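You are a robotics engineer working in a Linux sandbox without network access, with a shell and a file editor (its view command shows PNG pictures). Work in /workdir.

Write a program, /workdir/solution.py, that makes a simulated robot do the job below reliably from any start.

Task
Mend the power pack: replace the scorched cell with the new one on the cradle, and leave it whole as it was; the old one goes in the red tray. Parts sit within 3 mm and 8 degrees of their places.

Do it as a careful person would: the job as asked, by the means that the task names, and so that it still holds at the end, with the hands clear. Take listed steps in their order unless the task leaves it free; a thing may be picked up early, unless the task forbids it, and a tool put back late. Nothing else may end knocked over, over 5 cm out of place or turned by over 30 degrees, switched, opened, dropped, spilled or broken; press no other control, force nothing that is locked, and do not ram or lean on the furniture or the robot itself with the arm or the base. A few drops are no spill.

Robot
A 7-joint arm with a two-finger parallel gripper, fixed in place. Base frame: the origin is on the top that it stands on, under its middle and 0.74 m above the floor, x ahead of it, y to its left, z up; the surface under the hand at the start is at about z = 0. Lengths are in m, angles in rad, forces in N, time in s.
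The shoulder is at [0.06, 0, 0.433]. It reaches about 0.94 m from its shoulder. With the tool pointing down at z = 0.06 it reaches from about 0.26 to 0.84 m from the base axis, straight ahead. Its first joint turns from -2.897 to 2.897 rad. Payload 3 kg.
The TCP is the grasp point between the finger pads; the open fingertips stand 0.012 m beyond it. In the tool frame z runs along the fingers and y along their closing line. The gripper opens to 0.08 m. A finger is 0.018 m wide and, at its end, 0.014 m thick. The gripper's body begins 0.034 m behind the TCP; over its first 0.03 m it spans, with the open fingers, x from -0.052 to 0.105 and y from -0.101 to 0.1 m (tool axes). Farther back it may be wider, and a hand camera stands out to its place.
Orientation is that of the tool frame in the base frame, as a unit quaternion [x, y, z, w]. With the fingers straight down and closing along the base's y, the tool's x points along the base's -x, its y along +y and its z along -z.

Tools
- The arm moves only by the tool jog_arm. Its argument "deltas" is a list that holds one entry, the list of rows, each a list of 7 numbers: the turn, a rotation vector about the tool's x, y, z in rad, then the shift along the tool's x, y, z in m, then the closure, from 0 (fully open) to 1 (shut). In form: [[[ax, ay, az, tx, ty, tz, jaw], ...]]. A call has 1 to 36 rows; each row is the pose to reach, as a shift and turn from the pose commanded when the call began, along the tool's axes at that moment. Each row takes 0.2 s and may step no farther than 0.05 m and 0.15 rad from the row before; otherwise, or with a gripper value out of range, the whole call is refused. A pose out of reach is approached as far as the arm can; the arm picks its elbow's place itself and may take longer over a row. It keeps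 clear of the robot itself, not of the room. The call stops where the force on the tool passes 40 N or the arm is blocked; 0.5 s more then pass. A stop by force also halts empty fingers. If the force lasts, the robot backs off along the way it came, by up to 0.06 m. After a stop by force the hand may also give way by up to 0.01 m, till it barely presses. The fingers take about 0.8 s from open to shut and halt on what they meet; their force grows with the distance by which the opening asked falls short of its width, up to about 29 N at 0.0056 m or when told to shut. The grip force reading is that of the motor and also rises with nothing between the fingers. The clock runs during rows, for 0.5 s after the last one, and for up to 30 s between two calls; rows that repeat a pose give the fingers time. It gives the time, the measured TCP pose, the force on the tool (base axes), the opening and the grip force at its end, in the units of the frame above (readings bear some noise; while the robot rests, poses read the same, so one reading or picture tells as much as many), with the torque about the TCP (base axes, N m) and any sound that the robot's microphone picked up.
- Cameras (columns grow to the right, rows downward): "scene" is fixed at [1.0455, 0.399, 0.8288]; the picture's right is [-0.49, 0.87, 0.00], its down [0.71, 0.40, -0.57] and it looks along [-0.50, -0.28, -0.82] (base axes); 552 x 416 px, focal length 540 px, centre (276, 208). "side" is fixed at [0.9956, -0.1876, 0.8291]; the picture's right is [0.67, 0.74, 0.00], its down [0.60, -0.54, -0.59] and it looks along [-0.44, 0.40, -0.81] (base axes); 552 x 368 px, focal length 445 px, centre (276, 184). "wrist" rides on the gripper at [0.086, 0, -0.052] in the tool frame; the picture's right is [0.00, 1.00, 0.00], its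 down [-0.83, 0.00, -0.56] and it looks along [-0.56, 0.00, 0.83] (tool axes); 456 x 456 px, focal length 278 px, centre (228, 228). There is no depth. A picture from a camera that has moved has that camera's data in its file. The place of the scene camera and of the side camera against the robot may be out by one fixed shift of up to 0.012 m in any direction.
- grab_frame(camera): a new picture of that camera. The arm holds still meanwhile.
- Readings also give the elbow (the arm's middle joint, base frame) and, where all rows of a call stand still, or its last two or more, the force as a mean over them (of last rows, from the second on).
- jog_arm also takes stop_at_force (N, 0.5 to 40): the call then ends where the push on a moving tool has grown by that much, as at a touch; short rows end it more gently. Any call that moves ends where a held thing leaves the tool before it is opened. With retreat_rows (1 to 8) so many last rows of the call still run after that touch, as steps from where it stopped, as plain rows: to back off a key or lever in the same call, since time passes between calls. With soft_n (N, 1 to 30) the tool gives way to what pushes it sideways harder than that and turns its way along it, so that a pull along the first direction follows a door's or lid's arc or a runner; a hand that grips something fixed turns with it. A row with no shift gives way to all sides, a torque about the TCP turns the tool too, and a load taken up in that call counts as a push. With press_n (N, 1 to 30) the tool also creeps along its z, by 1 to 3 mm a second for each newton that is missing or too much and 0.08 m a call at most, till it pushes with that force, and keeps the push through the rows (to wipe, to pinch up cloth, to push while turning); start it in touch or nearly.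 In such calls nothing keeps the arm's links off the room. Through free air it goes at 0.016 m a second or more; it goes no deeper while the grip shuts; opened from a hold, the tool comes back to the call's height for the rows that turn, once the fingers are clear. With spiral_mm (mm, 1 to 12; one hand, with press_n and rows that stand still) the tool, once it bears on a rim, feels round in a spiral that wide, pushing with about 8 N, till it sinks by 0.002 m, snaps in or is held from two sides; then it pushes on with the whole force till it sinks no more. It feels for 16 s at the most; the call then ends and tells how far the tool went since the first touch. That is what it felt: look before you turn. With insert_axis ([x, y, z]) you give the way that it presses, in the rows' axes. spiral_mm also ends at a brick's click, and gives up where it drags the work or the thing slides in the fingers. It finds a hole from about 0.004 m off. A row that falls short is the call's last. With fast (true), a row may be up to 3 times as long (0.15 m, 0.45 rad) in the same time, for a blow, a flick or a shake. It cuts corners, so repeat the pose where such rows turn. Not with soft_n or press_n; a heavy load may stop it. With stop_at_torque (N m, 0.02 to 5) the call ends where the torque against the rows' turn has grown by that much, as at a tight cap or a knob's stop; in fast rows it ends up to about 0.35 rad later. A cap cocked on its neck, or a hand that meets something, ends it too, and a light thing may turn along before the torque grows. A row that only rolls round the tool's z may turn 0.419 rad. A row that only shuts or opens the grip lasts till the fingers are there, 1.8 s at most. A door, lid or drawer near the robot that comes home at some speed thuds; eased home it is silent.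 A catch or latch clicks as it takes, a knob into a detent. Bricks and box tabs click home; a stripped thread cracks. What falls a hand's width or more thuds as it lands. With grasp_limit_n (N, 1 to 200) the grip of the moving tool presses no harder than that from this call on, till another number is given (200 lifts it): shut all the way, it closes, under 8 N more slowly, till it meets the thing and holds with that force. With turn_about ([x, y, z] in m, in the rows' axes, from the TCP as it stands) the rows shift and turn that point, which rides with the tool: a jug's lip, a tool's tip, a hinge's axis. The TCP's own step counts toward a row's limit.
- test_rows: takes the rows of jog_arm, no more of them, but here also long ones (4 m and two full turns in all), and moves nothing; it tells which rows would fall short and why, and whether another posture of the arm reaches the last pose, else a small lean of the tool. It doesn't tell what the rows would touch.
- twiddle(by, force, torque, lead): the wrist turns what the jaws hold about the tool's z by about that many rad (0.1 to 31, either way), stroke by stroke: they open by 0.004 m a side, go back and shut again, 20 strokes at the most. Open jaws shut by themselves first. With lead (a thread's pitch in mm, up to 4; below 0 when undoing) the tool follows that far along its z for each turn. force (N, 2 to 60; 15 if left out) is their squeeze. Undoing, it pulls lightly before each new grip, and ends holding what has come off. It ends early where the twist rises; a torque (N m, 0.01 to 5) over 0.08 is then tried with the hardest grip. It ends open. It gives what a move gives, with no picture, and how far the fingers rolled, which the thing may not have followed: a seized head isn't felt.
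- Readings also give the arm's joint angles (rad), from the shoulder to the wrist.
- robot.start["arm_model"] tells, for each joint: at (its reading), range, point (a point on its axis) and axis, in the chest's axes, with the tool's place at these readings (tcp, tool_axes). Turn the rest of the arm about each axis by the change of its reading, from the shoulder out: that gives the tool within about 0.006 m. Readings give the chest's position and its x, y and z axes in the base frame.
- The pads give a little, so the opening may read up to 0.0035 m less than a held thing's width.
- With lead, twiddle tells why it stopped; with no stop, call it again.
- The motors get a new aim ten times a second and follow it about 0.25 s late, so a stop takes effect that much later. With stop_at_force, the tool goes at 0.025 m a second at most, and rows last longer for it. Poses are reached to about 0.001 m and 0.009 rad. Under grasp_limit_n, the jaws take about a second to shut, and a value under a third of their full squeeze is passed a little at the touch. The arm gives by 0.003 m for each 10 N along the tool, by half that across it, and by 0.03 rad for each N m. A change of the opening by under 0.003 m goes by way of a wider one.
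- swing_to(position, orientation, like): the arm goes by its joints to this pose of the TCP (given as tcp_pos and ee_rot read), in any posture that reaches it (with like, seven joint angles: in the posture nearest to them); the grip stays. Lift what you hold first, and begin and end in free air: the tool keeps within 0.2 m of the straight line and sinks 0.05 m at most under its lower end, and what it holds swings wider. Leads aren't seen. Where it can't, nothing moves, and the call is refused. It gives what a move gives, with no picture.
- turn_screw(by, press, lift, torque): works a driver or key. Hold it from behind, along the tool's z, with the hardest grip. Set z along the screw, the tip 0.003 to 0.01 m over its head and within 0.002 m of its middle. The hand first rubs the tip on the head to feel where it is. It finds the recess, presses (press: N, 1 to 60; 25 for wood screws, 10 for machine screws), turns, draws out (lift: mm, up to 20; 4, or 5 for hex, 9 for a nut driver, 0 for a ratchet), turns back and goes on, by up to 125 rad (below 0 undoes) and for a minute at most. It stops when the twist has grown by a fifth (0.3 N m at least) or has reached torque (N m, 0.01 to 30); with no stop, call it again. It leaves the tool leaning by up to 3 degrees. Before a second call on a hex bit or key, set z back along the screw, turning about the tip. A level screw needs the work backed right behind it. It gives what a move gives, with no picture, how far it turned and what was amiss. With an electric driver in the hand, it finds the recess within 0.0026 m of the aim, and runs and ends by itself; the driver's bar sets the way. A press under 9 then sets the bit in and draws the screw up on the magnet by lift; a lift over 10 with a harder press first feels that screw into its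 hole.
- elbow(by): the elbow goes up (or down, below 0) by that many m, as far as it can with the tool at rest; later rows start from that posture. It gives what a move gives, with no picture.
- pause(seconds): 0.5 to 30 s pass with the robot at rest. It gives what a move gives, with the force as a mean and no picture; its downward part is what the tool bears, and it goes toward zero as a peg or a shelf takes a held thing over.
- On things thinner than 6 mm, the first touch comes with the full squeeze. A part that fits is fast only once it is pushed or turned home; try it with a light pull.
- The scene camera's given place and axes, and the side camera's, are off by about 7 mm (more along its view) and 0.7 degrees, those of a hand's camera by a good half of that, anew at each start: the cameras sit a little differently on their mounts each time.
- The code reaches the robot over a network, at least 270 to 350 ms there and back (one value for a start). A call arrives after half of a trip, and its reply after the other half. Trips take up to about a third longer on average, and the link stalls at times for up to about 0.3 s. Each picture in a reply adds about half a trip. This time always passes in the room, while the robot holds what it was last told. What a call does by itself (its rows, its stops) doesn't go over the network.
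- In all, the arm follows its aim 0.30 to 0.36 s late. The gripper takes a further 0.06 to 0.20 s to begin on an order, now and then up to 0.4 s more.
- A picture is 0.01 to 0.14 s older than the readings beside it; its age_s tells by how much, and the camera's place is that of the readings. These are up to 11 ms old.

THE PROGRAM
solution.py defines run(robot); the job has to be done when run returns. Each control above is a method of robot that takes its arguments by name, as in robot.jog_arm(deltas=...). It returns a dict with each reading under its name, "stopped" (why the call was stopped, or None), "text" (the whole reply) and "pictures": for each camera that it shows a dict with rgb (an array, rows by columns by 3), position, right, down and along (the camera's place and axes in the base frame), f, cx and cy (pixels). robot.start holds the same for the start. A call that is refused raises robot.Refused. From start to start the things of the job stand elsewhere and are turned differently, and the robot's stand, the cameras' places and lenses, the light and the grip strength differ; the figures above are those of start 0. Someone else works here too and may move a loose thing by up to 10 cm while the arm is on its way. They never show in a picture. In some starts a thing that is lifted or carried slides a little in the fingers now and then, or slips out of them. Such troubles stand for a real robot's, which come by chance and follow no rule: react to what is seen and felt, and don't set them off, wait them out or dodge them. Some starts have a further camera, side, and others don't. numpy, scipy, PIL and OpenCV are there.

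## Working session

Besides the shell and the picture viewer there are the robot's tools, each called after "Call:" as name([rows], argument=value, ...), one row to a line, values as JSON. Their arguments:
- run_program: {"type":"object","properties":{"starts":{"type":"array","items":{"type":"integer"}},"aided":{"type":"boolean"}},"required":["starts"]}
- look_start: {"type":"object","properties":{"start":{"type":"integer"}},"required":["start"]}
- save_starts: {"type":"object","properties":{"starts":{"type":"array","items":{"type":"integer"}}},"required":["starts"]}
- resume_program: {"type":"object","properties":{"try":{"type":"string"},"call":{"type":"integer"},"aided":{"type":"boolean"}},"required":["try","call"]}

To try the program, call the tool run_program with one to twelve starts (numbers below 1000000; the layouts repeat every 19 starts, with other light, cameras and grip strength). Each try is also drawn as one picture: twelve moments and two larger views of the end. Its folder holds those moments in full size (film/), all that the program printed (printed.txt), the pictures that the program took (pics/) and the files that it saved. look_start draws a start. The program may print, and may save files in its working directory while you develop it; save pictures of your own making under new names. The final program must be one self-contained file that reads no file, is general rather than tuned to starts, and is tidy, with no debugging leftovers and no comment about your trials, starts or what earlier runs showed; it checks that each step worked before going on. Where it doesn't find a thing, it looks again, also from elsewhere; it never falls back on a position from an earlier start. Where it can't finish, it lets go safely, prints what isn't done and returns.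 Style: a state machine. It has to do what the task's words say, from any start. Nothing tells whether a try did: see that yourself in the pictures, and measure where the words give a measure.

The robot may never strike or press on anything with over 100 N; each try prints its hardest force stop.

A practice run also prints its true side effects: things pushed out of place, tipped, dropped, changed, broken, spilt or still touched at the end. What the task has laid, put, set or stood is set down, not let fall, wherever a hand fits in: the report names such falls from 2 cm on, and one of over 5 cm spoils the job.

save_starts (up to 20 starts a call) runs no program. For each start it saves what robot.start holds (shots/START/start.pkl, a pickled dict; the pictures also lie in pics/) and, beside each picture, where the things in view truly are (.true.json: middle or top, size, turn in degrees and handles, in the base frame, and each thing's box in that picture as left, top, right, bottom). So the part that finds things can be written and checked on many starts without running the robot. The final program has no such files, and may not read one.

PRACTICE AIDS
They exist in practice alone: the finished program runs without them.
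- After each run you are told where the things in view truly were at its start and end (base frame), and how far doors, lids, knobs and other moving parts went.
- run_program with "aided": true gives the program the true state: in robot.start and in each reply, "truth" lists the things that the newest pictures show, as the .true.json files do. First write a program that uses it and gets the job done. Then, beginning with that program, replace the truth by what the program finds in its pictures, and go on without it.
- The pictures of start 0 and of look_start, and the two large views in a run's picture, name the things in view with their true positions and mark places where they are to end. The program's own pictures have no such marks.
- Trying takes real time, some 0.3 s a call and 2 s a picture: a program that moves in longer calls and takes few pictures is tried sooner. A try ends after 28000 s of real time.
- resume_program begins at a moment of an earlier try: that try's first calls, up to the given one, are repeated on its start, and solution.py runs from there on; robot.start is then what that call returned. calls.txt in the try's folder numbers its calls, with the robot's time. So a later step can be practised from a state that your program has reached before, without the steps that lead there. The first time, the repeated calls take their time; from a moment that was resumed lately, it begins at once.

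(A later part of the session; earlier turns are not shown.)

```bash
cd /workdir && cat src/c_vision.py
```

```text
# ------------------------------------------------------------------------------------------ vision

RANDOM = np.random.default_rng(0)
HAND_CAMERA = pose(0.0864, 0, -0.052, pitch=-0.5973) @ pose(yaw=math.pi / 2)    # in the tool's frame


class Camera:
    """What is learnt about a camera: how it sits on its mount, and the table's colour in it."""

    def __init__(self):
        self.mount = np.eye(4)
        self.table = None

    def table_tone(self, tone, relearn):
        """The table is the warmest of the common pale colours; its brightness drifts with exposure."""
        pixels = tone[::3, ::3].reshape(-1, 3)
        pixels = pixels[pixels[:, 0] > 4.1]
        if relearn or self.table is None:
            pale = pixels[abs(pixels[:, 2] - 0.05) < 0.07]
            tints = np.arange(-0.2, 0.6, 0.01)
            counts = (abs(pale[:, 1, None] - tints) < 0.025).sum(0)
            tint = max(t for i, t in enumerate(tints)
                       if counts[i] >= max(counts[max(0, i - 5):i + 6].max(), 0.25 * counts.max()))
            near = pale[abs(pale[:, 1] - tint) < 0.03]
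            self.table = np.median(near, 0) if len(near) else np.array([4.9, 0.2, 0.05])
        near = pixels[(abs(pixels[:, 1:] - self.table[1:]) < 0.04).all(1)]
        if len(near) > 1000:
            self.table[0] = np.median(near[:, 0])
        return self.table


class View:
    """One picture. With an opening it is the hand camera's, and the fingers hide a part of it."""

    def __init__(self, picture, camera, opening=None, relearn=False):
        self.camera, self.opening = camera, opening
        self.given = pose(*picture['position'])
        axes = np.c_[picture['right'], picture['down'], picture['along']]
        self.given[:3, :3] = Rotation.from_matrix(axes).as_matrix()
        self.tool = self.given @ inv(HAND_CAMERA)
        self.focal, self.centre = picture['f'], np.array([picture['cx'], picture['cy']]) - 0.5
        rgb = cv2.GaussianBlur(np.asarray(picture['rgb'], 'f4'), (0, 0), 0.7)
        opponents = np.array([[1 / 3, 1, -0.5], [1 / 3, 0, 1], [1 / 3, -1, -0.5]], 'f4')
        self.contrast = rgb @ opponents * np.float32([1, 1.5, 1.5])
        tone = np.log(rgb + 6) @ opponents
        self.tone = (tone - camera.table_tone(tone, relearn)).astype('f4')
        self.size = np.array(rgb.shape[1::-1])
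        self.likenesses = {}

    @property
    def eye(self):
        return self.given @ self.camera.mount

    def likeness(self, material):
        if material not in self.likenesses:
            self.likenesses[material] = MATERIALS[material](*cv2.split(self.tone))
        return self.likenesses[material]

    def project(self, points, eye=None):
        local = apply(inv(self.eye if eye is None else eye), points)
        return local[..., :2] / np.maximum(local[..., 2:], 1e-4) * self.focal + self.centre

    def shows(self, points):
        """Which points lie in the picture and not behind a finger."""
        pixels = self.project(points)
        inside = ((pixels > 3) & (pixels < self.size - 4)).all(1)
        if self.opening is not None:
            to_tool = inv(self.tool)
            inside[inside] = ~hidden((to_tool @ self.eye)[:3, 3], apply(to_tool, points[inside]),
                                     finger_boxes(self.opening))
        return inside

    def read(self, image, points):
        """An image's values at points in the room; NaN where the picture doesn't show them."""
        column, row = np.clip(self.project(points).round(), 0, self.size - 1).astype(int).T
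        return np.where(self.shows(points), image[row, column], np.nan)


def sample(image, pixels):
    flat = pixels.reshape(len(pixels), -1, 2).astype('f4')
    values = cv2.remap(image, flat, None, cv2.INTER_LINEAR, borderMode=cv2.BORDER_REPLICATE)
    return values.reshape(pixels.shape[:-1] + image.shape[2:])


def visible_edges(view, shape, place, blockers):
    eye = (inv(place) @ view.eye)[:3, 3]
    rays = eye - shape.edges['point']
    facing = np.einsum('nfk,nk->nf', shape.edges['faces'], rays) > 0
    edges = shape.edges[(facing[:, 0] != facing[:, 1]) | (facing.all(1) & shape.edges['crease'])]
    points = apply(place, edges['point'])
    clear = view.shows(points) & ~hidden(eye, edges['point'], shape.boxes)
    for other, where in blockers:
        to_other = inv(where)
        clear &= ~hidden((to_other @ view.eye)[:3, 3], apply(to_other, points), other.boxes)
    return edges[clear]


def edge_candidates(view, edges, pixels, normals, reach, keep=8):
    """The strongest steps of colour on lines across the edges: their offsets and weights."""
    offsets = np.arange(-reach - 1.5, reach + 1.6, 0.5)
    lines = pixels[:, None] + offsets[:, None] * normals[:, None]
    sideways = np.linspace(-2, 2, 5)[:, None] * (normals[:, ::-1] * (1, -1))[:, None]
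    profile = sample(view.contrast, lines[:, :, None] + sideways[:, None]).mean(2)
    step = norm(profile[:, 4:] - profile[:, :-4], axis=2)
    before, middle, after = step[:, :-2], step[:, 1:-1], step[:, 2:]
    strength = middle / (profile[:, 3:-3, 0] + 40)
    weights = ramp(strength, 0.02, 0.06) * strength / (strength + 0.06)
    weights *= (middle > before) & (middle >= after)
    for material in np.unique(edges['material']):
        rows = edges['material'] == material
        inward = lines[rows, 3:-3] - 2 * normals[rows, None]
        weights[rows] *= 0.35 + 0.65 * sample(view.likeness(material), inward)
    peaks = offsets[3:-3] + 0.25 * (before - after) / np.minimum(before - 2 * middle + after, -1e-6)
    best = np.argsort(-weights, 1)[:, :keep]
    return np.take_along_axis(peaks, best, 1), np.take_along_axis(weights, best, 1)


def best_offset(slopes, peaks, weights, shares):
    """Anneal a swarm of corrections towards the one that lays the most samples on edges."""
    swarm = RANDOM.uniform(-1, 1, (5000, slopes.shape[1])).astype('f4')
    swarm[0] = 0
    travel = norm(slopes, axis=1)
    reach = math.ceil(abs(peaks[weights > 0]).max(initial=0)) + 4
    offsets = np.arange(-reach, reach + 0.1, 0.5, dtype='f4')
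    for scale in (1 / 8, 1 / 14, 1 / 24, 1 / 40):
        slack = np.maximum(travel * scale, 1.0)[:, None, None]
        fits = (weights[:, None] * np.exp(-0.5 * ((offsets[:, None] - peaks[:, None]) / slack) ** 2))
        fits = (fits.max(2) * shares[:, None]).astype('f4')
        columns = np.clip(swarm @ slopes.T.astype('f4') * 2 + 2 * reach + 0.5, 0, 4 * reach).astype(int)
        scores = fits[np.arange(len(fits)), columns].sum(1) - 0.3 * (swarm ** 2).sum(1)
        elite = swarm[np.argsort(-scores)[:40]]
        kin = np.repeat(elite, 40, 0) + RANDOM.normal(0, 1.2 * scale, (1600, slopes.shape[1]))
        kin[np.arange(0, 1600, 4), RANDOM.integers(0, slopes.shape[1], 400)] = RANDOM.uniform(-1, 1, 400)
        swarm = np.vstack([elite, kin]).astype('f4')
    return elite[0].astype(float)


Fit = namedtuple('Fit', 'pose support mount')


def align(views, shape, guess, spread, blockers=(), axes=None):
    """Move a shape from the guess until its edges lie on those in the views.

    spread limits the shift and turn along the axes (the shape's own if none are given); six more
    numbers free the camera's mount as well. support is the share of the edges that were found.
    """
    spread = np.r_[spread, np.zeros(12 - len(spread))]
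    basis = np.diag(spread)[spread > 0]
    axes = guess if axes is None else axes
    state, support = np.zeros(len(basis)), 0.0

    def arrange(values):
        shift = values @ basis
        return axes @ pose(*shift[:6]) @ inv(axes) @ guess, pose(*shift[6:])

    for wide in (True, False, False):
        place, mount = arrange(state)
        nudged = [arrange(state + 0.01 * unit) for unit in np.eye(len(basis))]
        found = []
        for view in views:
            edges = visible_edges(view, shape, place, blockers)
            if not len(edges):
                continue

            def draw(points, where=place, seat=mount):
                return view.project(apply(where, points), view.eye @ seat)

            pixels = draw(edges['point'])
            spans = (draw(edges['point'] + 0.01 * edges['span']) - pixels) * 100
            lengths = norm(spans, axis=1) + 1e-9
            normals = spans[:, ::-1] * (1, -1) / lengths[:, None]
            outward = draw(edges['point'] + 1e-4 * edges['faces'].sum(1)) - pixels
            normals[(outward * normals).sum(1) < 0] *= -1
            slopes = np.column_stack([((draw(edges['point'], *other) - pixels) * normals).sum(1) * 100
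                                      for other in nudged])
            reach = int(np.clip(1.2 * norm(slopes, axis=1).max(), 5, 70)) if wide else 5
            found.append((slopes, *edge_candidates(view, edges, pixels, normals, reach),
                          np.minimum(lengths / 6, 1)))
        if sum(len(f[0]) for f in found) < 10:
            return Fit(guess, 0.0, np.eye(4))
        slopes, peaks, weights, shares = (np.concatenate(column) for column in zip(*found))
        step = best_offset(slopes, peaks, weights, shares) if wide else np.zeros(len(basis))
        rows = np.arange(len(peaks))
        for slack in (2.0, 1.5, 1.0, 1.0, 1.0):
            pull = weights * np.exp(-0.5 * ((peaks - (slopes @ step)[:, None]) / slack) ** 2)
            match = pull.argmax(1)
            weighted = slopes.T * pull[rows, match] * shares
            step = np.linalg.solve(weighted @ slopes + np.eye(len(step)),
                                   weighted @ peaks[rows, match] - state)
        state = state + step
        support = shares @ ramp(pull[rows, match], 0.1, 0.4) / shares.sum()
    place, mount = arrange(state)
    return Fit(place, support, mount)


class Ground:
    """A square map of the table, about a frame's origin and along its axes."""

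    def __init__(self, frame, reach, step):
        self.frame, self.step = at_height(level(frame), 0), step
        self.half = round(reach / step)
        ticks = np.arange(-self.half, self.half + 1) * step
        self.shape = len(ticks), len(ticks)
        x, y = np.meshgrid(ticks, ticks)
        self.points = apply(self.frame, np.c_[x.ravel(), y.ravel(), np.zeros(x.size)])

    def evidence(self, views, material, height):
        """How much each place at this height looks like the material, on average over the views."""
        layers = np.array([v.read(v.likeness(material), self.points + (0, 0, height)) for v in views])
        return (np.nansum(layers, 0) / np.maximum(np.isfinite(layers).sum(0), 1)).reshape(self.shape)

    def cells(self, points):
        cells = apply(inv(self.frame), points)[:, :2] / self.step + self.half
        return np.clip(cells.round(), 0, 2 * self.half).astype(int).T

    def lookup(self, layer, points):
        column, row = self.cells(points)
        return layer[row, column]

    def rectangles(self, inside, outside, size, gap, count=1):
        """The best (score, pose) of rectangles filled with one map and ringed, past a gap, by another."""
        def sums(image, length, width):
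            kernel = tuple(2 * round(side / self.step / 2) + 1 for side in (length, width))
            return cv2.boxFilter(image, -1, kernel, normalize=False), kernel[0] * kernel[1]

        length, width = size
        rim = 2 * gap + max(0.016, 3 * self.step)
        best, turns = np.zeros(self.shape, 'f4'), np.zeros(self.shape)
        for turn in np.arange(0, 180, np.clip(30 * width / length, 3, 15)):
            rotate = cv2.getRotationMatrix2D((self.half, self.half), turn, 1)
            core, area = sums(cv2.warpAffine(inside.astype('f4'), rotate, self.shape), length, width)
            around = cv2.warpAffine(outside.astype('f4'), rotate, self.shape)
            inner, inner_area = sums(around, length + 2 * gap, width + 2 * gap)
            outer, outer_area = sums(around, length + rim, width + rim)
            score = core / area * (outer - inner) / (outer_area - inner_area)
            score = cv2.warpAffine(score, cv2.invertAffineTransform(rotate), self.shape)
            turns[score > best] = math.radians(turn)
            best = np.maximum(best, score)
        results = []
        for _ in range(count):
            row, column = np.unravel_index(best.argmax(), self.shape)
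            spot = pose((column - self.half) * self.step, (row - self.half) * self.step,
                        yaw=turns[row, column])
            results.append((float(best[row, column]), self.frame @ spot))
            cv2.circle(best, (int(column), int(row)), round(max(width, length / 3) / self.step), 0, -1)
        return results
```

```bash
cd /workdir && cat src/d_arm.py src/e_bench.py
```

```text
# --------------------------------------------------------------------------------------------- arm

SHOULDER = np.array([0.06, 0.0])
FULL_OPENING = 0.08
WRIST_PLAY = 2.76       # how far the last joint may turn from the middle of its range


class Trouble(Exception):
    """Something is not where, or not as, it was believed to be."""


class Failure(Exception):
    """The job cannot be finished."""


def radius(place):
    return norm(place[:2, 3] - SHOULDER)


def azimuth(place):
    return math.atan2(*(place[:2, 3] - SHOULDER)[::-1])


def tilt(matrix):
    """The angle between a frame's z axis and the vertical, up or down."""
    return math.acos(min(abs(matrix[2, 2]), 1))


def split(tool):
    """A tool pose as place, lean, and the heading that the last joint reaches without wrapping round."""
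    hinge = np.cross((0, 0, -1), tool[:3, 2])
    lean = hinge / max(norm(hinge), 1e-9) * math.acos(np.clip(-tool[2, 2], -1, 1))
    middle = azimuth(tool) + 1.25 * math.pi
    return np.r_[tool[:3, 3], lean[:2], middle + wrap(heading(pose(0, 0, 0, *-lean) @ tool) - middle)]


def join(values):
    return pose(*values[:5]) @ pose(yaw=values[5]) @ DOWN


def wrist_turn(tool):
    """How far the last joint stands from the middle of its range."""
    return abs(split(tool)[5] - azimuth(tool) - 1.25 * math.pi)


def line(start, end, step=0.04):
    """Tool poses in short steps from start, which is left out, to end."""
    first, last = split(start), split(end)
    count = math.ceil(max(norm((last - first)[:3]) / step, norm((last - first)[3:]) / 0.13, 1))
    return [join(values) for values in np.linspace(first, last, count + 1)[1:]]


def hand_points(opening):
    """Points on the underside of the hand, its camera and its fingers, in the tool's frame."""
    half = opening / 2
    solids = [((-0.052, -0.101, -0.034), (0.052, 0.101, -0.034)),
              ((0.052, -0.05, -0.034), (0.105, 0.05, -0.034)),
              ((-0.06, -0.06, -0.16), (0.06, 0.06, -0.16)),
              ((-0.011, half + 0.03, -0.012), (0.011, half + 0.03, -0.012)),
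              ((-0.009, half, 0.012), (0.009, half + 0.014, 0.012))]
    points = np.vstack([lattice(low, high, 0.012) for low, high in solids])
    return np.unique(np.vstack([points, points * (1, -1, 1)]), axis=0)


class Arm:
    """The robot's calls in terms of tool poses, all in the frame that the hand camera reports."""

    def __init__(self, robot):
        self.robot, self.camera = robot, Camera()
        self.offsets = []           # the camera's account of the tool's place less the readings'
        self.sounds = ''
        self.opening = FULL_OPENING if robot.start['width'] > 0.075 else robot.start['width']
        self.note(robot.start)
        self.aim = self.tool
        self.first_view = self.view(robot.start['pictures']['wrist'])

    def note(self, reply):
        self.reading, self.width = np.array(reply['tcp_pos']), reply['width']
        self.tool = pose(*self.reading + (np.mean(self.offsets, 0) if self.offsets else 0))
        self.tool[:3, :3] = Rotation.from_quat(reply['ee_rot']).as_matrix()
        self.sounds += str(reply.get('heard') or '')

    def view(self, picture, relearn=False):
        view = View(picture, self.camera, self.width, relearn)
        self.offsets.append(view.tool[:3, 3] - self.reading)
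        self.tool = view.tool
        return view

    def look(self, relearn=False):
        return self.view(self.robot.grab_frame(camera='wrist')['pictures']['wrist'], relearn)

    def rows(self, path):
        closure = 1 - self.opening / FULL_OPENING
        steps = [vector(inv(self.aim) @ place).tolist() for place in path]
        return [[step[3:] + step[:3] + [closure] for step in steps]]

    def follow(self, path, **options):
        """Run through the poses. True if a force ended the run early."""
        for first in range(0, len(path), 20):
            part = path[first:first + 20]
            reply = self.robot.jog_arm(deltas=self.rows(part), **options)
            self.note(reply)
            miss = vector(inv(part[-1]) @ self.tool)
            if reply['stopped'] or norm(miss[:3]) > 0.004 or norm(miss[3:]) > 0.03:
                self.aim = self.tool
            else:
                self.aim = blend(part[-1], self.tool, 0.3)
            if 'left the tool' in (reply['stopped'] or ''):
                raise Trouble('the part left the fingers')
            if reply['stopped']:
                return True
        return False

    def travel(self, path):
        """Run through free air, and come to rest at the last pose."""
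        if self.follow(path + path[-1:]) or norm((self.tool - path[-1])[:3, 3]) > 0.02:
            raise Trouble('the arm did not get through')

    def feel(self, goal, force):
        """Go slowly and straight towards the goal. True if it met something on the way."""
        return self.follow(line(self.aim, goal, 0.01), stop_at_force=force)

    def settle(self, goal, within, tries=4):
        """Close in on a nearby pose until the tool is within so many metres of it, and square."""
        for _ in range(tries):
            miss = vector(inv(goal) @ self.tool)
            if abs(miss * (1, 1, 0.3, 0.03, 0.06, 0.12)).max() < within or self.feel(goal, 8):
                break

    def set_fingers(self, opening, **options):
        self.opening = opening
        self.follow([self.aim] * 3, **options)

    def reaches(self, *goals):
        """Whether the arm gets to these poses, one after the other."""
        if any(wrist_turn(goal) > WRIST_PLAY for goal in goals):
            return False
        if all(0.3 < radius(goal) < 0.7 and goal[2, 3] < 0.3 and tilt(goal) < 0.4 for goal in goals):
            return True
        way = line(self.aim, raised(goals[0], 0.05), 0.2)
        try:
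            reply = self.robot.test_rows(deltas=self.rows([*way[len(way) // 2::4], *goals]))
        except self.robot.Refused:
            return False
        return not reply.get('would fall short')


# ------------------------------------------------------------------------------------------- bench

class Thing:
    """Something on the bench, and where it was last seen."""

    def __init__(self, name, shape, place=None):
        self.name, self.shape, self.place = name, shape, place


class Part(Thing):
    """A thing that the hand moves.

    seat is its pose in the pack and spot its first choice of a place on the table. It is gripped
    across its y, the TCP standing over its middle by rise. It goes into its seat in stages, pausing
    at the given heights.
    """

    def __init__(self, name, shape, material, width, rise, seat, spot, stages=(), snaps=False):
        super().__init__(name, shape, seat)
        self.material, self.width, self.rise = material, width, rise
        self.seat, self.spot, self.stages, self.snaps = seat, spot, stages, snaps
        self.opening = width + 0.018
        self.is_cell = shape in (NEW_CELL, OLD_CELL)
        self.held = None            # its pose in the tool's frame while it is held
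        self.stray = False          # whether it may lie other than flat

    def points(self):
        return lattice(self.shape.low, self.shape.high, 0.012)


class Bench:
    """The pack's surroundings: where the table is bare, and what the hand has to keep clear of."""

    def __init__(self, pack, views):
        self.pack, self.things = pack, []
        self.ground = ground = Ground(pack, 0.6, 0.01)
        self.bare = ground.evidence(views, 'table', 0) > 0.5
        strip = lattice((-0.2, 0.1, 0), (0.1, 0.3, 0), 0.01)
        room = {side: ground.lookup(self.bare, apply(pack, strip * (1, side, 1))).mean()
                for side in (-1, 1)}
        self.side = max(room, key=room.get)
        self.tall = self.carve(views)
        self.tall[self.side * apply(inv(pack), ground.points)[:, 1].reshape(ground.shape) > -0.06] = 0

    def carve(self, views):
        """Bounds on the height of things: the air is free where a view sees the table through it."""
        heights = np.full(len(self.ground.points), 0.3, 'f4')
        for view in views:
            flat = sum(view.likeness(material) for material in ('table', 'red', 'blue', 'purple'))
            flat = cv2.erode(cv2.medianBlur(flat, 5), np.ones((3, 3)))
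            for height in np.arange(0, 0.3, 0.01):
                free = view.read(flat, self.ground.points + (0, 0, height)) > 0.6
                heights[free] = np.minimum(heights[free], height)
        return cv2.morphologyEx(heights.reshape(self.ground.shape), cv2.MORPH_CLOSE, np.ones((3, 3)))

    def admit(self, tool, opening):
        """Take note that the hand has room at this pose."""
        points = apply(tool, hand_points(opening))
        column, row = self.ground.cells(points)
        bounds = np.full(self.tall.shape, 1, 'f4')
        np.minimum.at(bounds, (row, column), np.maximum(points[:, 2] - 0.007, 0))
        self.tall = np.minimum(self.tall, cv2.erode(bounds, np.ones((3, 3))))

    def tops(self, points, margin, skip=()):
        """The height of whatever stands within a margin of each point."""
        tops = self.ground.lookup(self.tall, points).astype(float)
        for thing in self.things:
            if thing in skip or thing.place is None:
                continue
            upright = at_height(level(thing.place), 0)
            local = apply(inv(upright), points)[:, :2]
            for solid in thing.shape.hull:
                box_corners = apply(inv(upright) @ thing.place, corners(solid.low, solid.high))
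                low, high = box_corners.min(0), box_corners.max(0)
                over = ((local > low[:2] - margin) & (local < high[:2] + margin)).all(1)
                tops[over] = np.maximum(tops[over], high[2])
        return tops

    def depths(self, tools, body, margin, skip=(), floor=0.0):
        """How far points that ride with the tool reach into things, at each of the tool's poses."""
        points = np.vstack([apply(tool, body) for tool in tools])
        depths = np.maximum(self.tops(points, margin, skip), floor) - points[:, 2]
        return depths.reshape(len(tools), -1).max(1)

    def lifts(self, tools, opening, load=None):
        """How much higher each tool pose has to be for the hand and its load to pass freely."""
        body = hand_points(opening)
        if load:
            body = np.vstack([body, apply(load.held, load.points())])
        return np.maximum(self.depths(tools, body, 0.012, [load], 0.014) + 0.006, 0)

    def cleared(self, tool, opening, load=None):
        return raised(tool, self.lifts([tool], opening, load)[0])

    def aside(self, tool, x):
        """The tool moved, without turning, to this x on the pack's free side."""
        moved = tool.copy()
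        moved[:2, 3] = apply(self.pack, (x, self.side * 0.06, 0))[:2]
        return moved

    def route(self, start, goal, opening, load=None):
        """The lowest free way, direct or by the free side, that rises and sinks only once."""
        here, there = (apply(inv(self.pack), end[:3, 3])[0] for end in (start, goal))
        turn = [self.aside(start, there), self.aside(goal, there)]
        ways = []
        for detour in ([], turn, [self.aside(start, here), *turn]):
            if any(wrist_turn(stop) > WRIST_PLAY or not 0.26 < radius(stop) < 0.76 for stop in detour):
                continue
            stops = [start, *detour, goal]
            path = [start] + [tool for leg in zip(stops, stops[1:])
                              for tool in line(*leg, 0.02 if load else 0.04)]
            needs = np.array([tool[2, 3] for tool in path]) + self.lifts(path, opening, load)
            needs = np.max([needs, np.r_[needs[1:], 0], np.r_[0, needs[:-1]]], 0)
            heights = np.minimum(np.maximum.accumulate(needs), np.maximum.accumulate(needs[::-1])[::-1])
            ways.append((heights.max() + 0.001 * len(path), [*map(at_height, path, heights)]))
        path = min(ways, key=lambda way: way[0])[1]
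        stops = [start, path[0], *path, path[-1], goal]
        return [tool for leg in zip(stops, stops[1:]) for tool in line(*leg, 0.045)]

    def free_spot(self, part):
        """The pose on bare table, with room for the fingers, nearest to the part's first choice."""
        size = part.shape.high[:2] + (0.012, 0.024)
        print_ = lattice((*-size, 0), (*size, 0), 0.01)
        spots = [self.pack @ pose(x, self.side * y, -part.shape.low[2]) for x, y, _ in sorted(
            lattice((-0.24, 0.06, 0), (0.16, 0.3, 0), 0.01), key=lambda p: norm(p[:2] - part.spot))]
        for spot in spots:
            points = apply(spot, print_)
            if (0.3 < radius(spot) < 0.72 and self.ground.lookup(self.bare, points).mean() > 0.97
                    and not self.tops(points, 0, [part]).any()):
                return spot
        raise Failure(f'there is no room on the table for the {part.name}')
```

```bash
cd /workdir && cat src/f_job.py
```

```text
# --------------------------------------------------------------------------------------------- job

BAY_PLACES = (-0.1065, -0.0355, 0.0355, 0.1065)
MOST_STATES = 260
FOUND = 0.55            # the share of a part's edges that a picture has to show


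def overhead(place, height, turn=0.0, back=0.0):
    """A tool pose that has the camera look down on a place from the robot's side, turned by so much."""
    spot = pose(*place[:2, 3], height, yaw=azimuth(place) + math.pi + turn) @ pose(back)
    spot[:2, 3] = SHOULDER + (spot[:2, 3] - SHOULDER) * np.clip(radius(spot), 0.3, 0.66) / radius(spot)
    return spot @ DOWN @ pose(pitch=0.3) @ pose(*-HAND_CAMERA[:3, 3])


def apart(shape, first, second):
    """The farthest that a corner of a shape moves from one pose to another."""
    return norm(apply(first, shape.corners) - apply(second, shape.corners), axis=1).max()


def share_of(views, material, points):
    """How much these points in the room look like a material."""
    values = np.concatenate([view.read(view.likeness(material), points) for view in views])
    return np.nansum(values) / max(np.isfinite(values).sum(), 1)


def red_end_first(views, place):
    """A cell's pose, turned end for end if its red band lies behind."""
    band = lattice((0.023, -0.003, 0.008), (0.029, 0.003, 0.008), 0.002)
    return max((place, place @ HALF_TURN), key=lambda way: share_of(views, 'red', apply(way, band)))


class Job:
    """The state machine. Each state is a method that returns the next state."""

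    def __init__(self, robot):
        self.robot, self.arm = robot, Arm(robot)
        self.bench = self.part = self.goal = None
        self.steps = []
        self.setbacks = self.misses = self.searches = 0

    def run(self):
        state = self.survey
        for _ in range(MOST_STATES):
            try:
                state = state()
            except (Trouble, self.robot.Refused) as trouble:
                print(f'Setback: {trouble}.')
                self.setbacks += 1
                state = self.recover if self.setbacks < 25 else self.give_up
            except Failure as failure:
                print(f'Stopping: {failure}.')
                state = self.give_up
            if state in (None, self.give_up):
                break
        if state:
            self.give_up()

    # ---- helpers

    def load(self):
        return self.part if self.part and self.part.held is not None else None

    def go(self, goal):
        """Take the hand, and its load, to the goal or as near over it as is free."""
        arm, bench, load = self.arm, self.bench, self.load()
        arm.travel(bench.route(arm.aim, bench.cleared(goal, arm.opening, load), arm.opening, load))

    def look_from(self, tool):
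        self.go(tool)
        return self.arm.look()

    def blockers(self, part):
        return [(thing.shape, thing.place) for thing in self.bench.things
                if thing not in (part, self.bays, self.tray) and thing.place is not None]

    def lookout(self, part, grip):
        """A tool pose over a grip from which the camera sees the part's near end well."""
        ahead = max(part.shape.high[0] - 0.06, 0)
        return raised(grip @ pose(ahead), 0.07)

    def choose_grip(self, part):
        """The tool pose for gripping a part that is in reach, has room, and suits the part's goal."""
        flipped = (part.seat[:3, 0] @ self.bench.pack[:3, 0]) < 0
        shifts = np.array([0, -1, 1, -2, 2]) * min(part.shape.high[0] / 4, 0.012)
        grips, costs = [], []
        for turn, pitch, roll, shift in itertools.product(
                (0, math.pi), (0, -0.15, 0.15, -0.3, 0.3, -0.45, 0.45),
                (0, -0.15, 0.15) if part.is_cell else (0,), shifts):
            hold = pose(shift, 0, part.rise, pitch=pitch) @ pose(roll=roll) @ pose(yaw=turn) @ DOWN
            grips.append(part.place @ hold)
            costs.append(3 * abs(pitch) + 2 * abs(roll) + 25 * abs(shift) + 0.2 * (bool(turn) != flipped))
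        depths = self.bench.depths(grips, hand_points(part.opening), 0.002, [part, self.bays])
        seated = apart(part.shape, part.place, part.seat) < 0.004
        costs = np.array(costs) + (0 if seated else 100 * np.clip(depths + 0.001, 0, 0.05))
        for index in np.argsort(costs)[:120]:
            if self.arm.reaches(grips[index]):
                return grips[index]
        raise Failure(f'the {part.name} is out of reach')

    def check_hold(self):
        """See how the part sits between the fingers."""
        arm, part = self.arm, self.part
        view = arm.look()
        if abs(arm.width - part.width) > 0.003:
            raise Trouble(f'the {part.name} is not in the fingers')
        along = 0.006 if part is not self.cover else 0
        fit = align([view], part.shape, arm.tool @ part.held, (along, 0.0005, 0.01, 0.003, 0.12, 0.003),
                    self.blockers(part))
        if fit.support > FOUND:
            part.held = inv(arm.tool) @ fit.pose
        part.place = arm.tool @ part.held

    def let_go(self):
        arm, part = self.arm, self.part
        part.place, part.held = arm.tool @ part.held, None
        arm.set_fingers(part.opening)

    # ---- states

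    def survey(self):
        """Find the pack, and map the table round it from above."""
        arm = self.arm
        views = [View(picture, Camera()) for name, picture in self.robot.start['pictures'].items()
                 if name != 'wrist']
        ground = Ground(pose(*SHOULDER), 0.8, 0.005)
        seen = views + [arm.first_view]
        pack = ground.rectangles(ground.evidence(seen, 'black', 0.035), ground.evidence(seen, 'table', 0),
                                 (0.31, 0.045), 0.035)[0][1]
        if pack[:2, 0] @ (SHOULDER - pack[:2, 3]) < 0:
            pack = pack @ HALF_TURN
        arm.opening = FULL_OPENING
        arm.travel(line(arm.aim, at_height(arm.aim, 0.39)))
        above = []
        for x, y in ((0.17, -0.17), (-0.05, -0.17), (-0.05, 0.24), (0.17, 0.22)):
            arm.travel(line(arm.aim, overhead(pack @ pose(x, y), 0.47)))
            above.append(arm.look(relearn=not above))
        fit = align(above, CLOSED_PACK, pack, (0.03, 0.03, 0, 0, 0, 0.07))
        self.bench = Bench(fit.pose, above + views)
        self.overview = above
        return self.calibrate

    def calibrate(self):
        """Learn the pack's exact pose and the hand camera's seat on its mount from close views."""
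        arm, bench = self.arm, self.bench
        across = bench.side * 1.3
        views = [self.look_from(bench.pack @ pose(x, bench.side * y, z, yaw=turn) @ DOWN)
                 for x, y, z, turn in ((0.05, 0, 0.25, 0), (0.08, 0.03, 0.15, across),
                                       (-0.1, 0.03, 0.15, across), (-0.17, 0, 0.11, 0), (0.105, 0, 0.11, 0))]
        for shift, turn in ((0.008, 0.015), (0.002, 0.005)):
            fit = align(views, CLOSED_PACK, bench.pack, (shift, shift, 0, 0, 0, turn, *[shift] * 3, *[turn] * 3))
            bench.pack, arm.camera.mount = fit.pose, arm.camera.mount @ fit.mount
        if fit.support < FOUND:
            raise Trouble('the pack is not where it seemed to be')
        return self.take_stock

    def take_stock(self):
        """List the parts and the steps, and find the new cell and the tray."""
        bench, pack = self.bench, self.bench.pack
        self.cover = Part('cover', COVER, 'black', 0.0396, 0.006, pack @ pose(z=0.032), (-0.02, 0.205),
                          (0.007,), True)
        clips = [Part('clip', CLIP, 'steel', 0.0285, 0.0075, pack @ pose(x, 0, 0.0265), (x / 2, 0.14),
                      (0.024, 0.006), True) for x in (0.1065, -0.1065)]
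        self.retainer = Part('retainer', RETAINER, 'cream', 0.0233, 0.0083, pack @ pose(z=0.0315),
                             (-0.01, 0.082), (0.009,))
        self.old = Part('scorched cell', OLD_CELL, 'red', 0.0174, 0.0075, None, (-0.2, 0.1))
        self.new = Part('new cell', NEW_CELL, 'purple', 0.0174, 0.0075, None, (-0.2, 0.1), (0.02,))
        self.bays, self.tray = Thing('cells', BAYS, pack), Thing('tray', TRAY)
        ground = Ground(pack, 0.5, 0.004)
        table = ground.evidence(self.overview, 'table', 0)
        self.tray.place = ground.rectangles(ground.evidence(self.overview, 'red', 0.015), table,
                                            (0.14, 0.12), 0.01)[0][1]
        spot = ground.rectangles(ground.evidence(self.overview, 'purple', 0.012), table,
                                 (0.052, 0.014), 0.016)[0][1]
        self.new.place, self.new.stray = red_end_first(self.overview, raised(spot, 0.009)), True
        closing = [self.retainer, *clips, self.cover]
        bench.things = [Thing('holder', HOLDER, pack), self.bays, self.tray, self.old, self.new, *closing]
        self.steps = [(part, 'aside') for part in reversed(closing)]
        self.steps += [(self.old, 'tray'), (self.new, 'seat')] + [(part, 'seat') for part in closing]
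        return self.next_step

    def next_step(self):
        if not self.steps:
            return self.finish
        self.part, self.goal = self.steps[0]
        self.misses = self.searches = 0
        if self.part.seat is None:
            return self.inspect_cells if self.part is self.old else self.read_polarity
        return self.locate

    def step_done(self):
        self.steps.pop(0)
        return self.next_step

    def inspect_cells(self):
        """The scorched cell is the one that has lost its purple."""
        pack = self.bench.pack
        views = [self.look_from(pack @ pose(x, 0, 0.14) @ DOWN) for x in (0.08, -0.06)]
        top = lattice((-0.018, -0.003, 0.032), (0.018, 0.003, 0.032), 0.002)
        shares = sorted((share_of(views, 'purple', apply(pack @ pose(x), top)), x) for x in BAY_PLACES)
        if shares[0][0] > 0.7 * shares[1][0]:
            raise Trouble('no one cell stands out as scorched')
        self.old.seat = self.old.place = red_end_first(views, pack @ pose(shares[0][1], 0, 0.024))
        return self.locate

    def read_polarity(self):
        """The new cell's red end goes to the red plus mark in the empty bay."""
        bay = self.old.seat
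        view = self.look_from(self.bench.pack @ pose((inv(self.bench.pack) @ bay)[0, 3], 0, 0.1) @ DOWN)
        mark = lattice((0.015, -0.005, -0.0085), (0.024, 0.005, -0.0085), 0.001)
        shares = [share_of([view], 'red', apply(way, mark)) for way in (bay, bay @ HALF_TURN)]
        self.new.seat = bay @ HALF_TURN if shares[1] > shares[0] + 0.2 else bay
        return self.locate

    def locate(self):
        """Look at the part from just over its grip."""
        arm, part = self.arm, self.part
        lookout = self.lookout(part, self.choose_grip(part))
        arm.opening = FULL_OPENING
        if part.stray:
            views = [self.look_from(lookout @ pose(y=y, z=-0.02)) for y in (-0.035, 0.035)]
            if part is self.new:
                part.place = red_end_first(views, part.place)
            spread = (0.015, 0.015, 0.008, 0 if part.is_cell else 0.15, 0.15, 0.2)
        else:
            views, spread = [self.look_from(lookout)], (0.006, 0.006, 0, 0, 0, 0.05)
        fit = align(views, part.shape, part.place, spread, self.blockers(part))
        if fit.support < FOUND:
            return self.search
        part.place = fit.pose
        if part.is_cell:
            part.place = level(fit.pose) @ pose(pitch=-math.asin(fit.pose[2, 0]))
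        return self.grasp

    def grasp(self):
        arm, bench, part = self.arm, self.bench, self.part
        grip = self.choose_grip(part)
        bench.admit(grip, part.opening)
        arm.opening = part.opening
        self.go(grip)
        arm.settle(at_height(grip, arm.aim[2, 3]), 0.0012)
        if arm.feel(grip, 6) and arm.tool[2, 3] > grip[2, 3] + 0.003:
            raise Trouble(f'the fingers met something over the {part.name}')
        arm.settle(grip, 0.001, 2)
        arm.set_fingers(0.0)
        if abs(arm.width - part.width) > 0.002:
            raise Trouble(f'the fingers did not close on the {part.name}')
        held = vector(inv(arm.tool @ DOWN) @ part.place)
        part.held = DOWN @ pose(*held * (1, 0, 1, 1, 1, 1))
        return self.lift

    def lift(self):
        arm, part = self.arm, self.part
        top = self.bench.cleared(arm.aim, arm.width, part)
        if part.snaps and arm.follow(line(arm.aim, raised(arm.aim, 0.006), 0.003)):
            raise Trouble(f'the {part.name} does not come off')
        arm.travel(line(arm.aim, top, 0.02))
        self.check_hold()
        return self.carry

    def carry(self):
        """Take the part to just over its goal."""
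        arm, bench, part = self.arm, self.bench, self.part
        if self.goal == 'seat':
            self.target = part.seat
        elif self.goal == 'aside':
            self.target = bench.free_spot(part)
        else:
            self.target = self.tray_spot()
        tool = self.target @ inv(part.held)
        if self.goal == 'seat' and (tilt(tool) > 0.17 or not arm.reaches(tool)):
            return self.regrip
        bench.admit(tool, part.opening)
        self.go(tool)
        return self.insert if self.goal == 'seat' else self.set_down

    def tray_spot(self):
        """A pose in the tray for the held cell that the arm reaches."""
        tray, part = self.tray.place, self.part
        inward = pose(*tray[:3, 3], yaw=azimuth(tray) + math.pi)
        ahead = HALF_TURN if part.held[0, 0] < 0 else np.eye(4)
        for shift, lean in ((0, 0), (0.012, 0), (0.022, 0), (0.02, 0.15), (0.02, 0.3), (0.02, 0.5)):
            spot = inward @ pose(shift, 0, 0.013 + 0.03 * lean, pitch=lean) @ ahead
            tool = spot @ inv(part.held)
            if self.arm.reaches(raised(tool, 0.03), raised(tool, -0.006)):
                return spot
        raise Failure('the tray is out of reach')

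    def regrip(self):
        """Put the part on the table, to take it afresh from there."""
        self.steps.insert(0, (self.part, 'aside'))
        self.goal = 'aside'
        return self.carry

    def set_down(self):
        arm, part = self.arm, self.part
        self.check_hold()
        tool = self.target @ inv(part.held)
        arm.feel(raised(tool, -0.012), 3)
        self.let_go()
        part.place = at_height(level(part.place), self.target[2, 3])
        part.stray = part.is_cell
        arm.travel(line(arm.aim, raised(arm.aim, 0.04)))
        return self.step_done

    def insert(self):
        """Lower the part into its seat, squaring it up at each stage."""
        arm, part = self.arm, self.part
        self.check_hold()
        tool, top = part.seat @ inv(part.held), arm.aim[2, 3]
        arm.sounds = ''
        for height in part.stages:
            if arm.feel(raised(tool, height), 4):
                break
            arm.settle(raised(tool, height), 0.0005)
        else:
            arm.feel(raised(tool, -0.004), 8)
        gap = arm.tool[2, 3] - tool[2, 3]
        if 'snap' in arm.sounds if part.snaps else gap < 0.003:
            self.let_go()
            return self.verify
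        self.misses += 1
        arm.travel(line(arm.aim, at_height(tool, top), 0.02))
        if self.misses % 6 == 0:
            self.setbacks += 4
            return self.regrip
        return self.insert

    def verify(self):
        """See that the part lies in its seat."""
        arm, part = self.arm, self.part
        arm.travel(line(arm.aim, raised(arm.aim, 0.04)))
        view = self.look_from(self.lookout(part, at_height(level(arm.aim), part.seat[2, 3] + part.rise) @ DOWN))
        fit = align([view], part.shape, part.seat, (0.004, 0.004, 0.004, 0, 0.03, 0.02), self.blockers(part))
        part.place, part.stray = fit.pose, False
        return self.step_done

    def recover(self):
        """Go on with the part if it is still held; if not, back away and look for it."""
        arm, part = self.arm, self.part
        if part is None:
            return self.survey
        if self.load():
            if abs(arm.width - part.width) < 0.003:
                return self.lift
            part.place, part.held = arm.tool @ part.held, None
        if arm.width > 0.004:
            arm.set_fingers(min(max(arm.width + 0.008, arm.opening), FULL_OPENING))
        arm.travel(line(arm.aim, raised(arm.aim, 0.04)))
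        return self.search if part.place is not None else self.next_step

    def search(self):
        """Look for the part round its last known place, from higher up each time."""
        arm, bench, part = self.arm, self.bench, self.part
        self.searches += 1
        if self.searches > 4:
            raise Failure(f'the {part.name} is nowhere to be seen')
        height = 0.16 + part.shape.high[0] * 0.6 + 0.06 * self.searches
        last = at_height(level(part.place), -part.shape.low[2])
        part.place, arm.opening = last, FULL_OPENING
        views = [self.look_from(overhead(last, height, turn, 0.4 * height)) for turn in (-0.9, 0, 0.9)]
        ground = Ground(last, 0.7 * height + part.shape.high[0], 0.003)
        inside = ground.evidence(views, part.material, 0.015)
        spots = ground.rectangles(inside, 1 - inside, 2 * part.shape.high[:2], 0.01, 4)
        fits = []
        for spot in [last] + [spot for _, spot in spots]:
            spot = max((spot, spot @ HALF_TURN), key=lambda way: way[:3, 0] @ last[:3, 0])
            foot = np.median(bench.tops(apply(spot, part.points()), 0, [part]))
            guess = at_height(spot, min(foot, 0.04) - part.shape.low[2])
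            if part.is_cell:
                guess = red_end_first(views, guess)
            fits.append(align(views, part.shape, guess, (0.015, 0.012, 0.012, 0 if part.is_cell else 0.2, 0.15, 0.2),
                              self.blockers(part)))
        fit = max(fits, key=lambda fit: fit.support)
        if fit.support < FOUND:
            return self.search
        part.place, part.stray = fit.pose, True
        return self.locate

    def finish(self):
        self.arm.travel(line(self.arm.aim, raised(self.arm.aim, 0.06)))
        print('The pack is mended.')

    def give_up(self):
        print('Not done: ' + ', '.join(f'{part.name} to {goal}' for part, goal in self.steps))


def run(robot):
    Job(robot).run()
```

```bash
cd /workdir && cat src/z_hook.py && cat dev/core.py && ls dev && ls . && ls runs 2>/dev/null | tail -5; ls tries 2>/dev/null | tail
```

```text
# ---- DEV HOOK
import pickle as _pickle, time as _time, traceback as _tb
_L = dict(truth=[], t=0, n=0, calls=0, log=[], job=None, state='')
_T0 = _time.time()
_out = open('log.txt', 'w'); _print = print; _notes = []
def print(*a):
    t = ' '.join(map(str, a)); _out.write(t + '\n'); _out.flush()
    if t.startswith(('Setback', 'Stopping', 'Not done', 'The pack', 'END', 'Traceback', 'NOTE')): _print(f"{_L['t']:.0f} {t}"[:1500])
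def _mm(v, n=1): return ' '.join(f'{x*1000:.{n}f}' for x in v)
_NAMES = {'cover': 'battery cover', 'clip': 'steel clip', 'retainer': 'cell retainer', 'scorched cell': 'scorched cell', 'new cell': 'cell', 'board': 'circuit board'}
def _true(name, near):
    c = [t for t in _L['truth'] if 'centre' in t and (t['name'] == _NAMES.get(name, name) or name == 'board' and 'board' in t['name'] and 'clip' not in t['name'])]
    return min(c, key=lambda t: norm(np.array(t['centre']) - near[:3, 3])) if c else None
def _off():
    a = _L['job'].arm
    return np.mean(a.offsets, 0)
def _cmp(name, place):
    t = _true(name, place)
    if t is None: return ''
    T = pose(*np.array(t['centre']) + _off(), yaw=math.radians(t['yaw']))
    d = inv(level(place)) @ T
    return f"true-est[{_mm(d[:3,3])} yaw {math.degrees(wrap(heading(d))):.1f} tilt {t['tilt']}]"
def _pk(place):
    j = _L['job']
    if j.bench is None: return ''
    v = vector(inv(j.bench.pack) @ place)
    return f'({_mm(v[:3])} | {_mm(v[3:], 0)})'
class _Robot:
    def __init__(s, r): s.r = r; s.start = r.start; s.Refused = r.Refused
    def __getattr__(s, k):
        f = getattr(s.r, k)
        def call(**kw):
            if _time.time() - _T0 > 1500 or _L['calls'] > 650: raise RuntimeError('dev limit')
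            o = f(**kw); _L['calls'] += k != 'test_rows'
            if 'truth' in o: _L['truth'] = o['truth']
            _L['t'] = o.get('time', _L['t'])
            if k == 'grab_frame':
                _L['n'] += 1
                j = _L['job']
                _L['log'].append(dict(n=_L['n'], call=_L['calls'], state=_L['state'], part=j.part and j.part.name, truth=o.get('truth'), width=j.arm.width, camera=kw['camera'], tcp=j.arm.reading))
            if o.get('stopped') and 'changed by as much' not in o['stopped']: print(f"      STOP call {_L['calls']} t {_L['t']}: {o['stopped'][:100]} w {o['width']}")
            if o.get('heard'): print('      heard', o['heard'])
            return o
        return call
_align = align
def align(views, shape, guess, spread, blockers=(), axes=None):
    t0 = _time.process_time(); f = _align(views, shape, guess, spread, blockers, axes); j = _L['job']
    name = j.part.name if j.part else 'cover'
    if _L['state'] != 'search' or f.support > 0.45:
        print(f"      fit#{_L['n']} {f.support:.2f} moved[{_mm(vector(inv(guess) @ f.pose))}] {_pk(f.pose)} {_cmp(name, f.pose)}" + (f' mount {_mm(vector(j.arm.camera.mount @ f.mount))}' if len(spread) > 6 else ''))
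    return f
def _wrap_state(name):
    f = getattr(Job, name)
    def g(self):
        _L['state'] = name
        if name not in ('next_step', 'step_done'): print(f"{_L['t']:6.1f} c{_L['calls']} {name} {self.part.name if self.part else ''} {self.goal or ''}")
        if name == 'search': print('      last', _pk(self.part.place))
        r = f(self)
        if name == 'search':
            t = _true(self.part.name, self.part.place)
            if t: print('NOTE', self.part.name, 'lies', _pk(pose(*t['centre'], yaw=math.radians(t['yaw']))), 'tilt', t['tilt'], t['foot_top_z'], '->', r.__name__, _cmp(self.part.name, self.part.place))
        if name == 'take_stock':
            print('      side', self.bench.side, 'cell', _pk(self.new.place), _cmp('new cell', self.new.place), 'tray', _pk(self.tray.place))
        if name == 'grasp' and self.part.held is not None: print('      held', _mm(vector(DOWN @ self.part.held)), 'w', self.arm.width)
        return r
    g.__name__ = name
    setattr(Job, name, g)
_src = [n for n in vars(Job) if callable(getattr(Job, n))]
for _n in _src[_src.index('survey'):]:
    if getattr(Job, _n).__code__.co_argcount == 1 and _n not in ('tray_spot',): _wrap_state(_n)
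_feel = Arm.feel
def _feel2(self, goal, force):
    r = _feel(self, goal, force)
    if r: print(f"      touch {force} at {_mm((inv(level(goal)) @ self.tool)[:3, 3])} from goal")
    return r
Arm.feel = _feel2
def run(robot):
    r = _Robot(robot); _L['truth'] = robot.start.get('truth', [])
    j = Job.__new__(Job); _L['job'] = j; j.__init__(r)
    try: j.run()
    except Exception: print(_tb.format_exc())
    print('END t', _L['t'], 'calls', _L['calls'], 'pics', _L['n'], 'setbacks', j.setbacks)
    _pickle.dump(dict(log=_L['log'], pack=j.bench and j.bench.pack, mount=j.arm.camera.mount, offset=_off(), tall=j.bench and j.bench.tall, bare=j.bench and j.bench.bare, frame=j.bench and j.bench.ground.frame), open('log.pkl', 'wb'))
import glob,os,pickle,time,json
for _f in sorted(glob.glob('/workdir/src/[a-y]_*.py')): exec(compile(open(_f).read(),_f,'exec'))
from maps import truth
def tpose(t): return pose(*t['centre'],yaw=math.radians(t['yaw']))
def mm(v,n=1): return np.round(np.asarray(v,float)*1000,n).tolist()
def draw(view,items,blockers=(),scale=1,g=0.7,fingers=False):
    im=view.rgb if hasattr(view,'rgb') else np.repeat(view.contrast[...,:1],3,2)
    im=cv2.resize((255*(np.clip(im,0,255)/255.)**g).astype('u1')[:,:,::-1].copy(),None,fx=scale,fy=scale,interpolation=cv2.INTER_CUBIC)
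    for k,(sh,pl) in enumerate(items):
        e=visible_edges(view,sh,pl,blockers)
        for u in view.project(apply(pl,e['point'])): cv2.circle(im,tuple(int(x) for x in np.round((u+.5)*scale-.5)),1,[(0,255,0),(0,0,255),(255,0,255),(255,255,0)][k%4],-1)
    if fingers:
        for b in finger_boxes(view.opening):
            c=np.array(list(itertools.product(*zip(b.low,b.high)))); h=cv2.convexHull((view.project(apply(view.tool,c))*scale).astype('i4')); cv2.polylines(im,[h],True,(0,255,255),1)
    return im
def sheet(ims,cols,out='a',scale=1):
    H=max(i.shape[0] for i in ims);W=max(i.shape[1] for i in ims)
    ims=[cv2.copyMakeBorder(i,0,H-i.shape[0],0,W-i.shape[1],0) for i in ims]
    while len(ims)%cols: ims.append(ims[0]*0)
    im=np.vstack([np.hstack(ims[i:i+cols]) for i in range(0,len(ims),cols)])
    cv2.imwrite(f'/workdir/pics/{out}.png',cv2.resize(im,None,fx=scale,fy=scale,interpolation=cv2.INTER_AREA))
def mk(pic,cam,opening=None,**k):
    v=View(pic,cam,opening,**k); v.rgb=pic['rgb']; return v
def load_run(name,most=120):
    """views of a dev run, with truth"""
    d=f'/workdir/runs/{name}'; L=pickle.load(open(d+'/log.pkl','rb')); cam=Camera(); cam.mount=L['mount']
    fs=sorted(glob.glob(d+'/pics/*_wrist.png'),key=lambda f:int(os.path.basename(f).split('_')[0]))[1:]
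    L['log']=[e for e in L['log'] if e['camera']=='wrist'][:most]
    for e,f in zip(L['log'],fs): e['file']=f
    L['cam']=cam; view_of(L,L['log'][0],True)
    return L
def view_of(L,e,relearn=False):
    j={k:(np.array(v) if isinstance(v,list) else v) for k,v in json.load(open(e['file'][:-3]+'json')).items()}; j['rgb']=cv2.imread(e['file'])[:,:,::-1].copy()
    return mk(j,L['cam'],e['width'],relearn=relearn)
cal0.npy
cal0b.npy
clr.py
col0.py
col1.py
col2.py
core.py
e1.py
e10.py
e11.py
e2.py
e3.py
e4.py
e5.py
e6.py
e7.py
e8.py
e9.py
geo0.py
geo1.py
geo2.py
geo3.py
geo4.py
lib0.py
maps.py
mont.py
t1.py
t2.py
t3.py
t4.py
t5.py
t6.py
x1.py
dev
mk.sh
pics
runs
shots
solution.py
src
start0
017_start2
017_start3
017_start5
017_start9
018_start0
```

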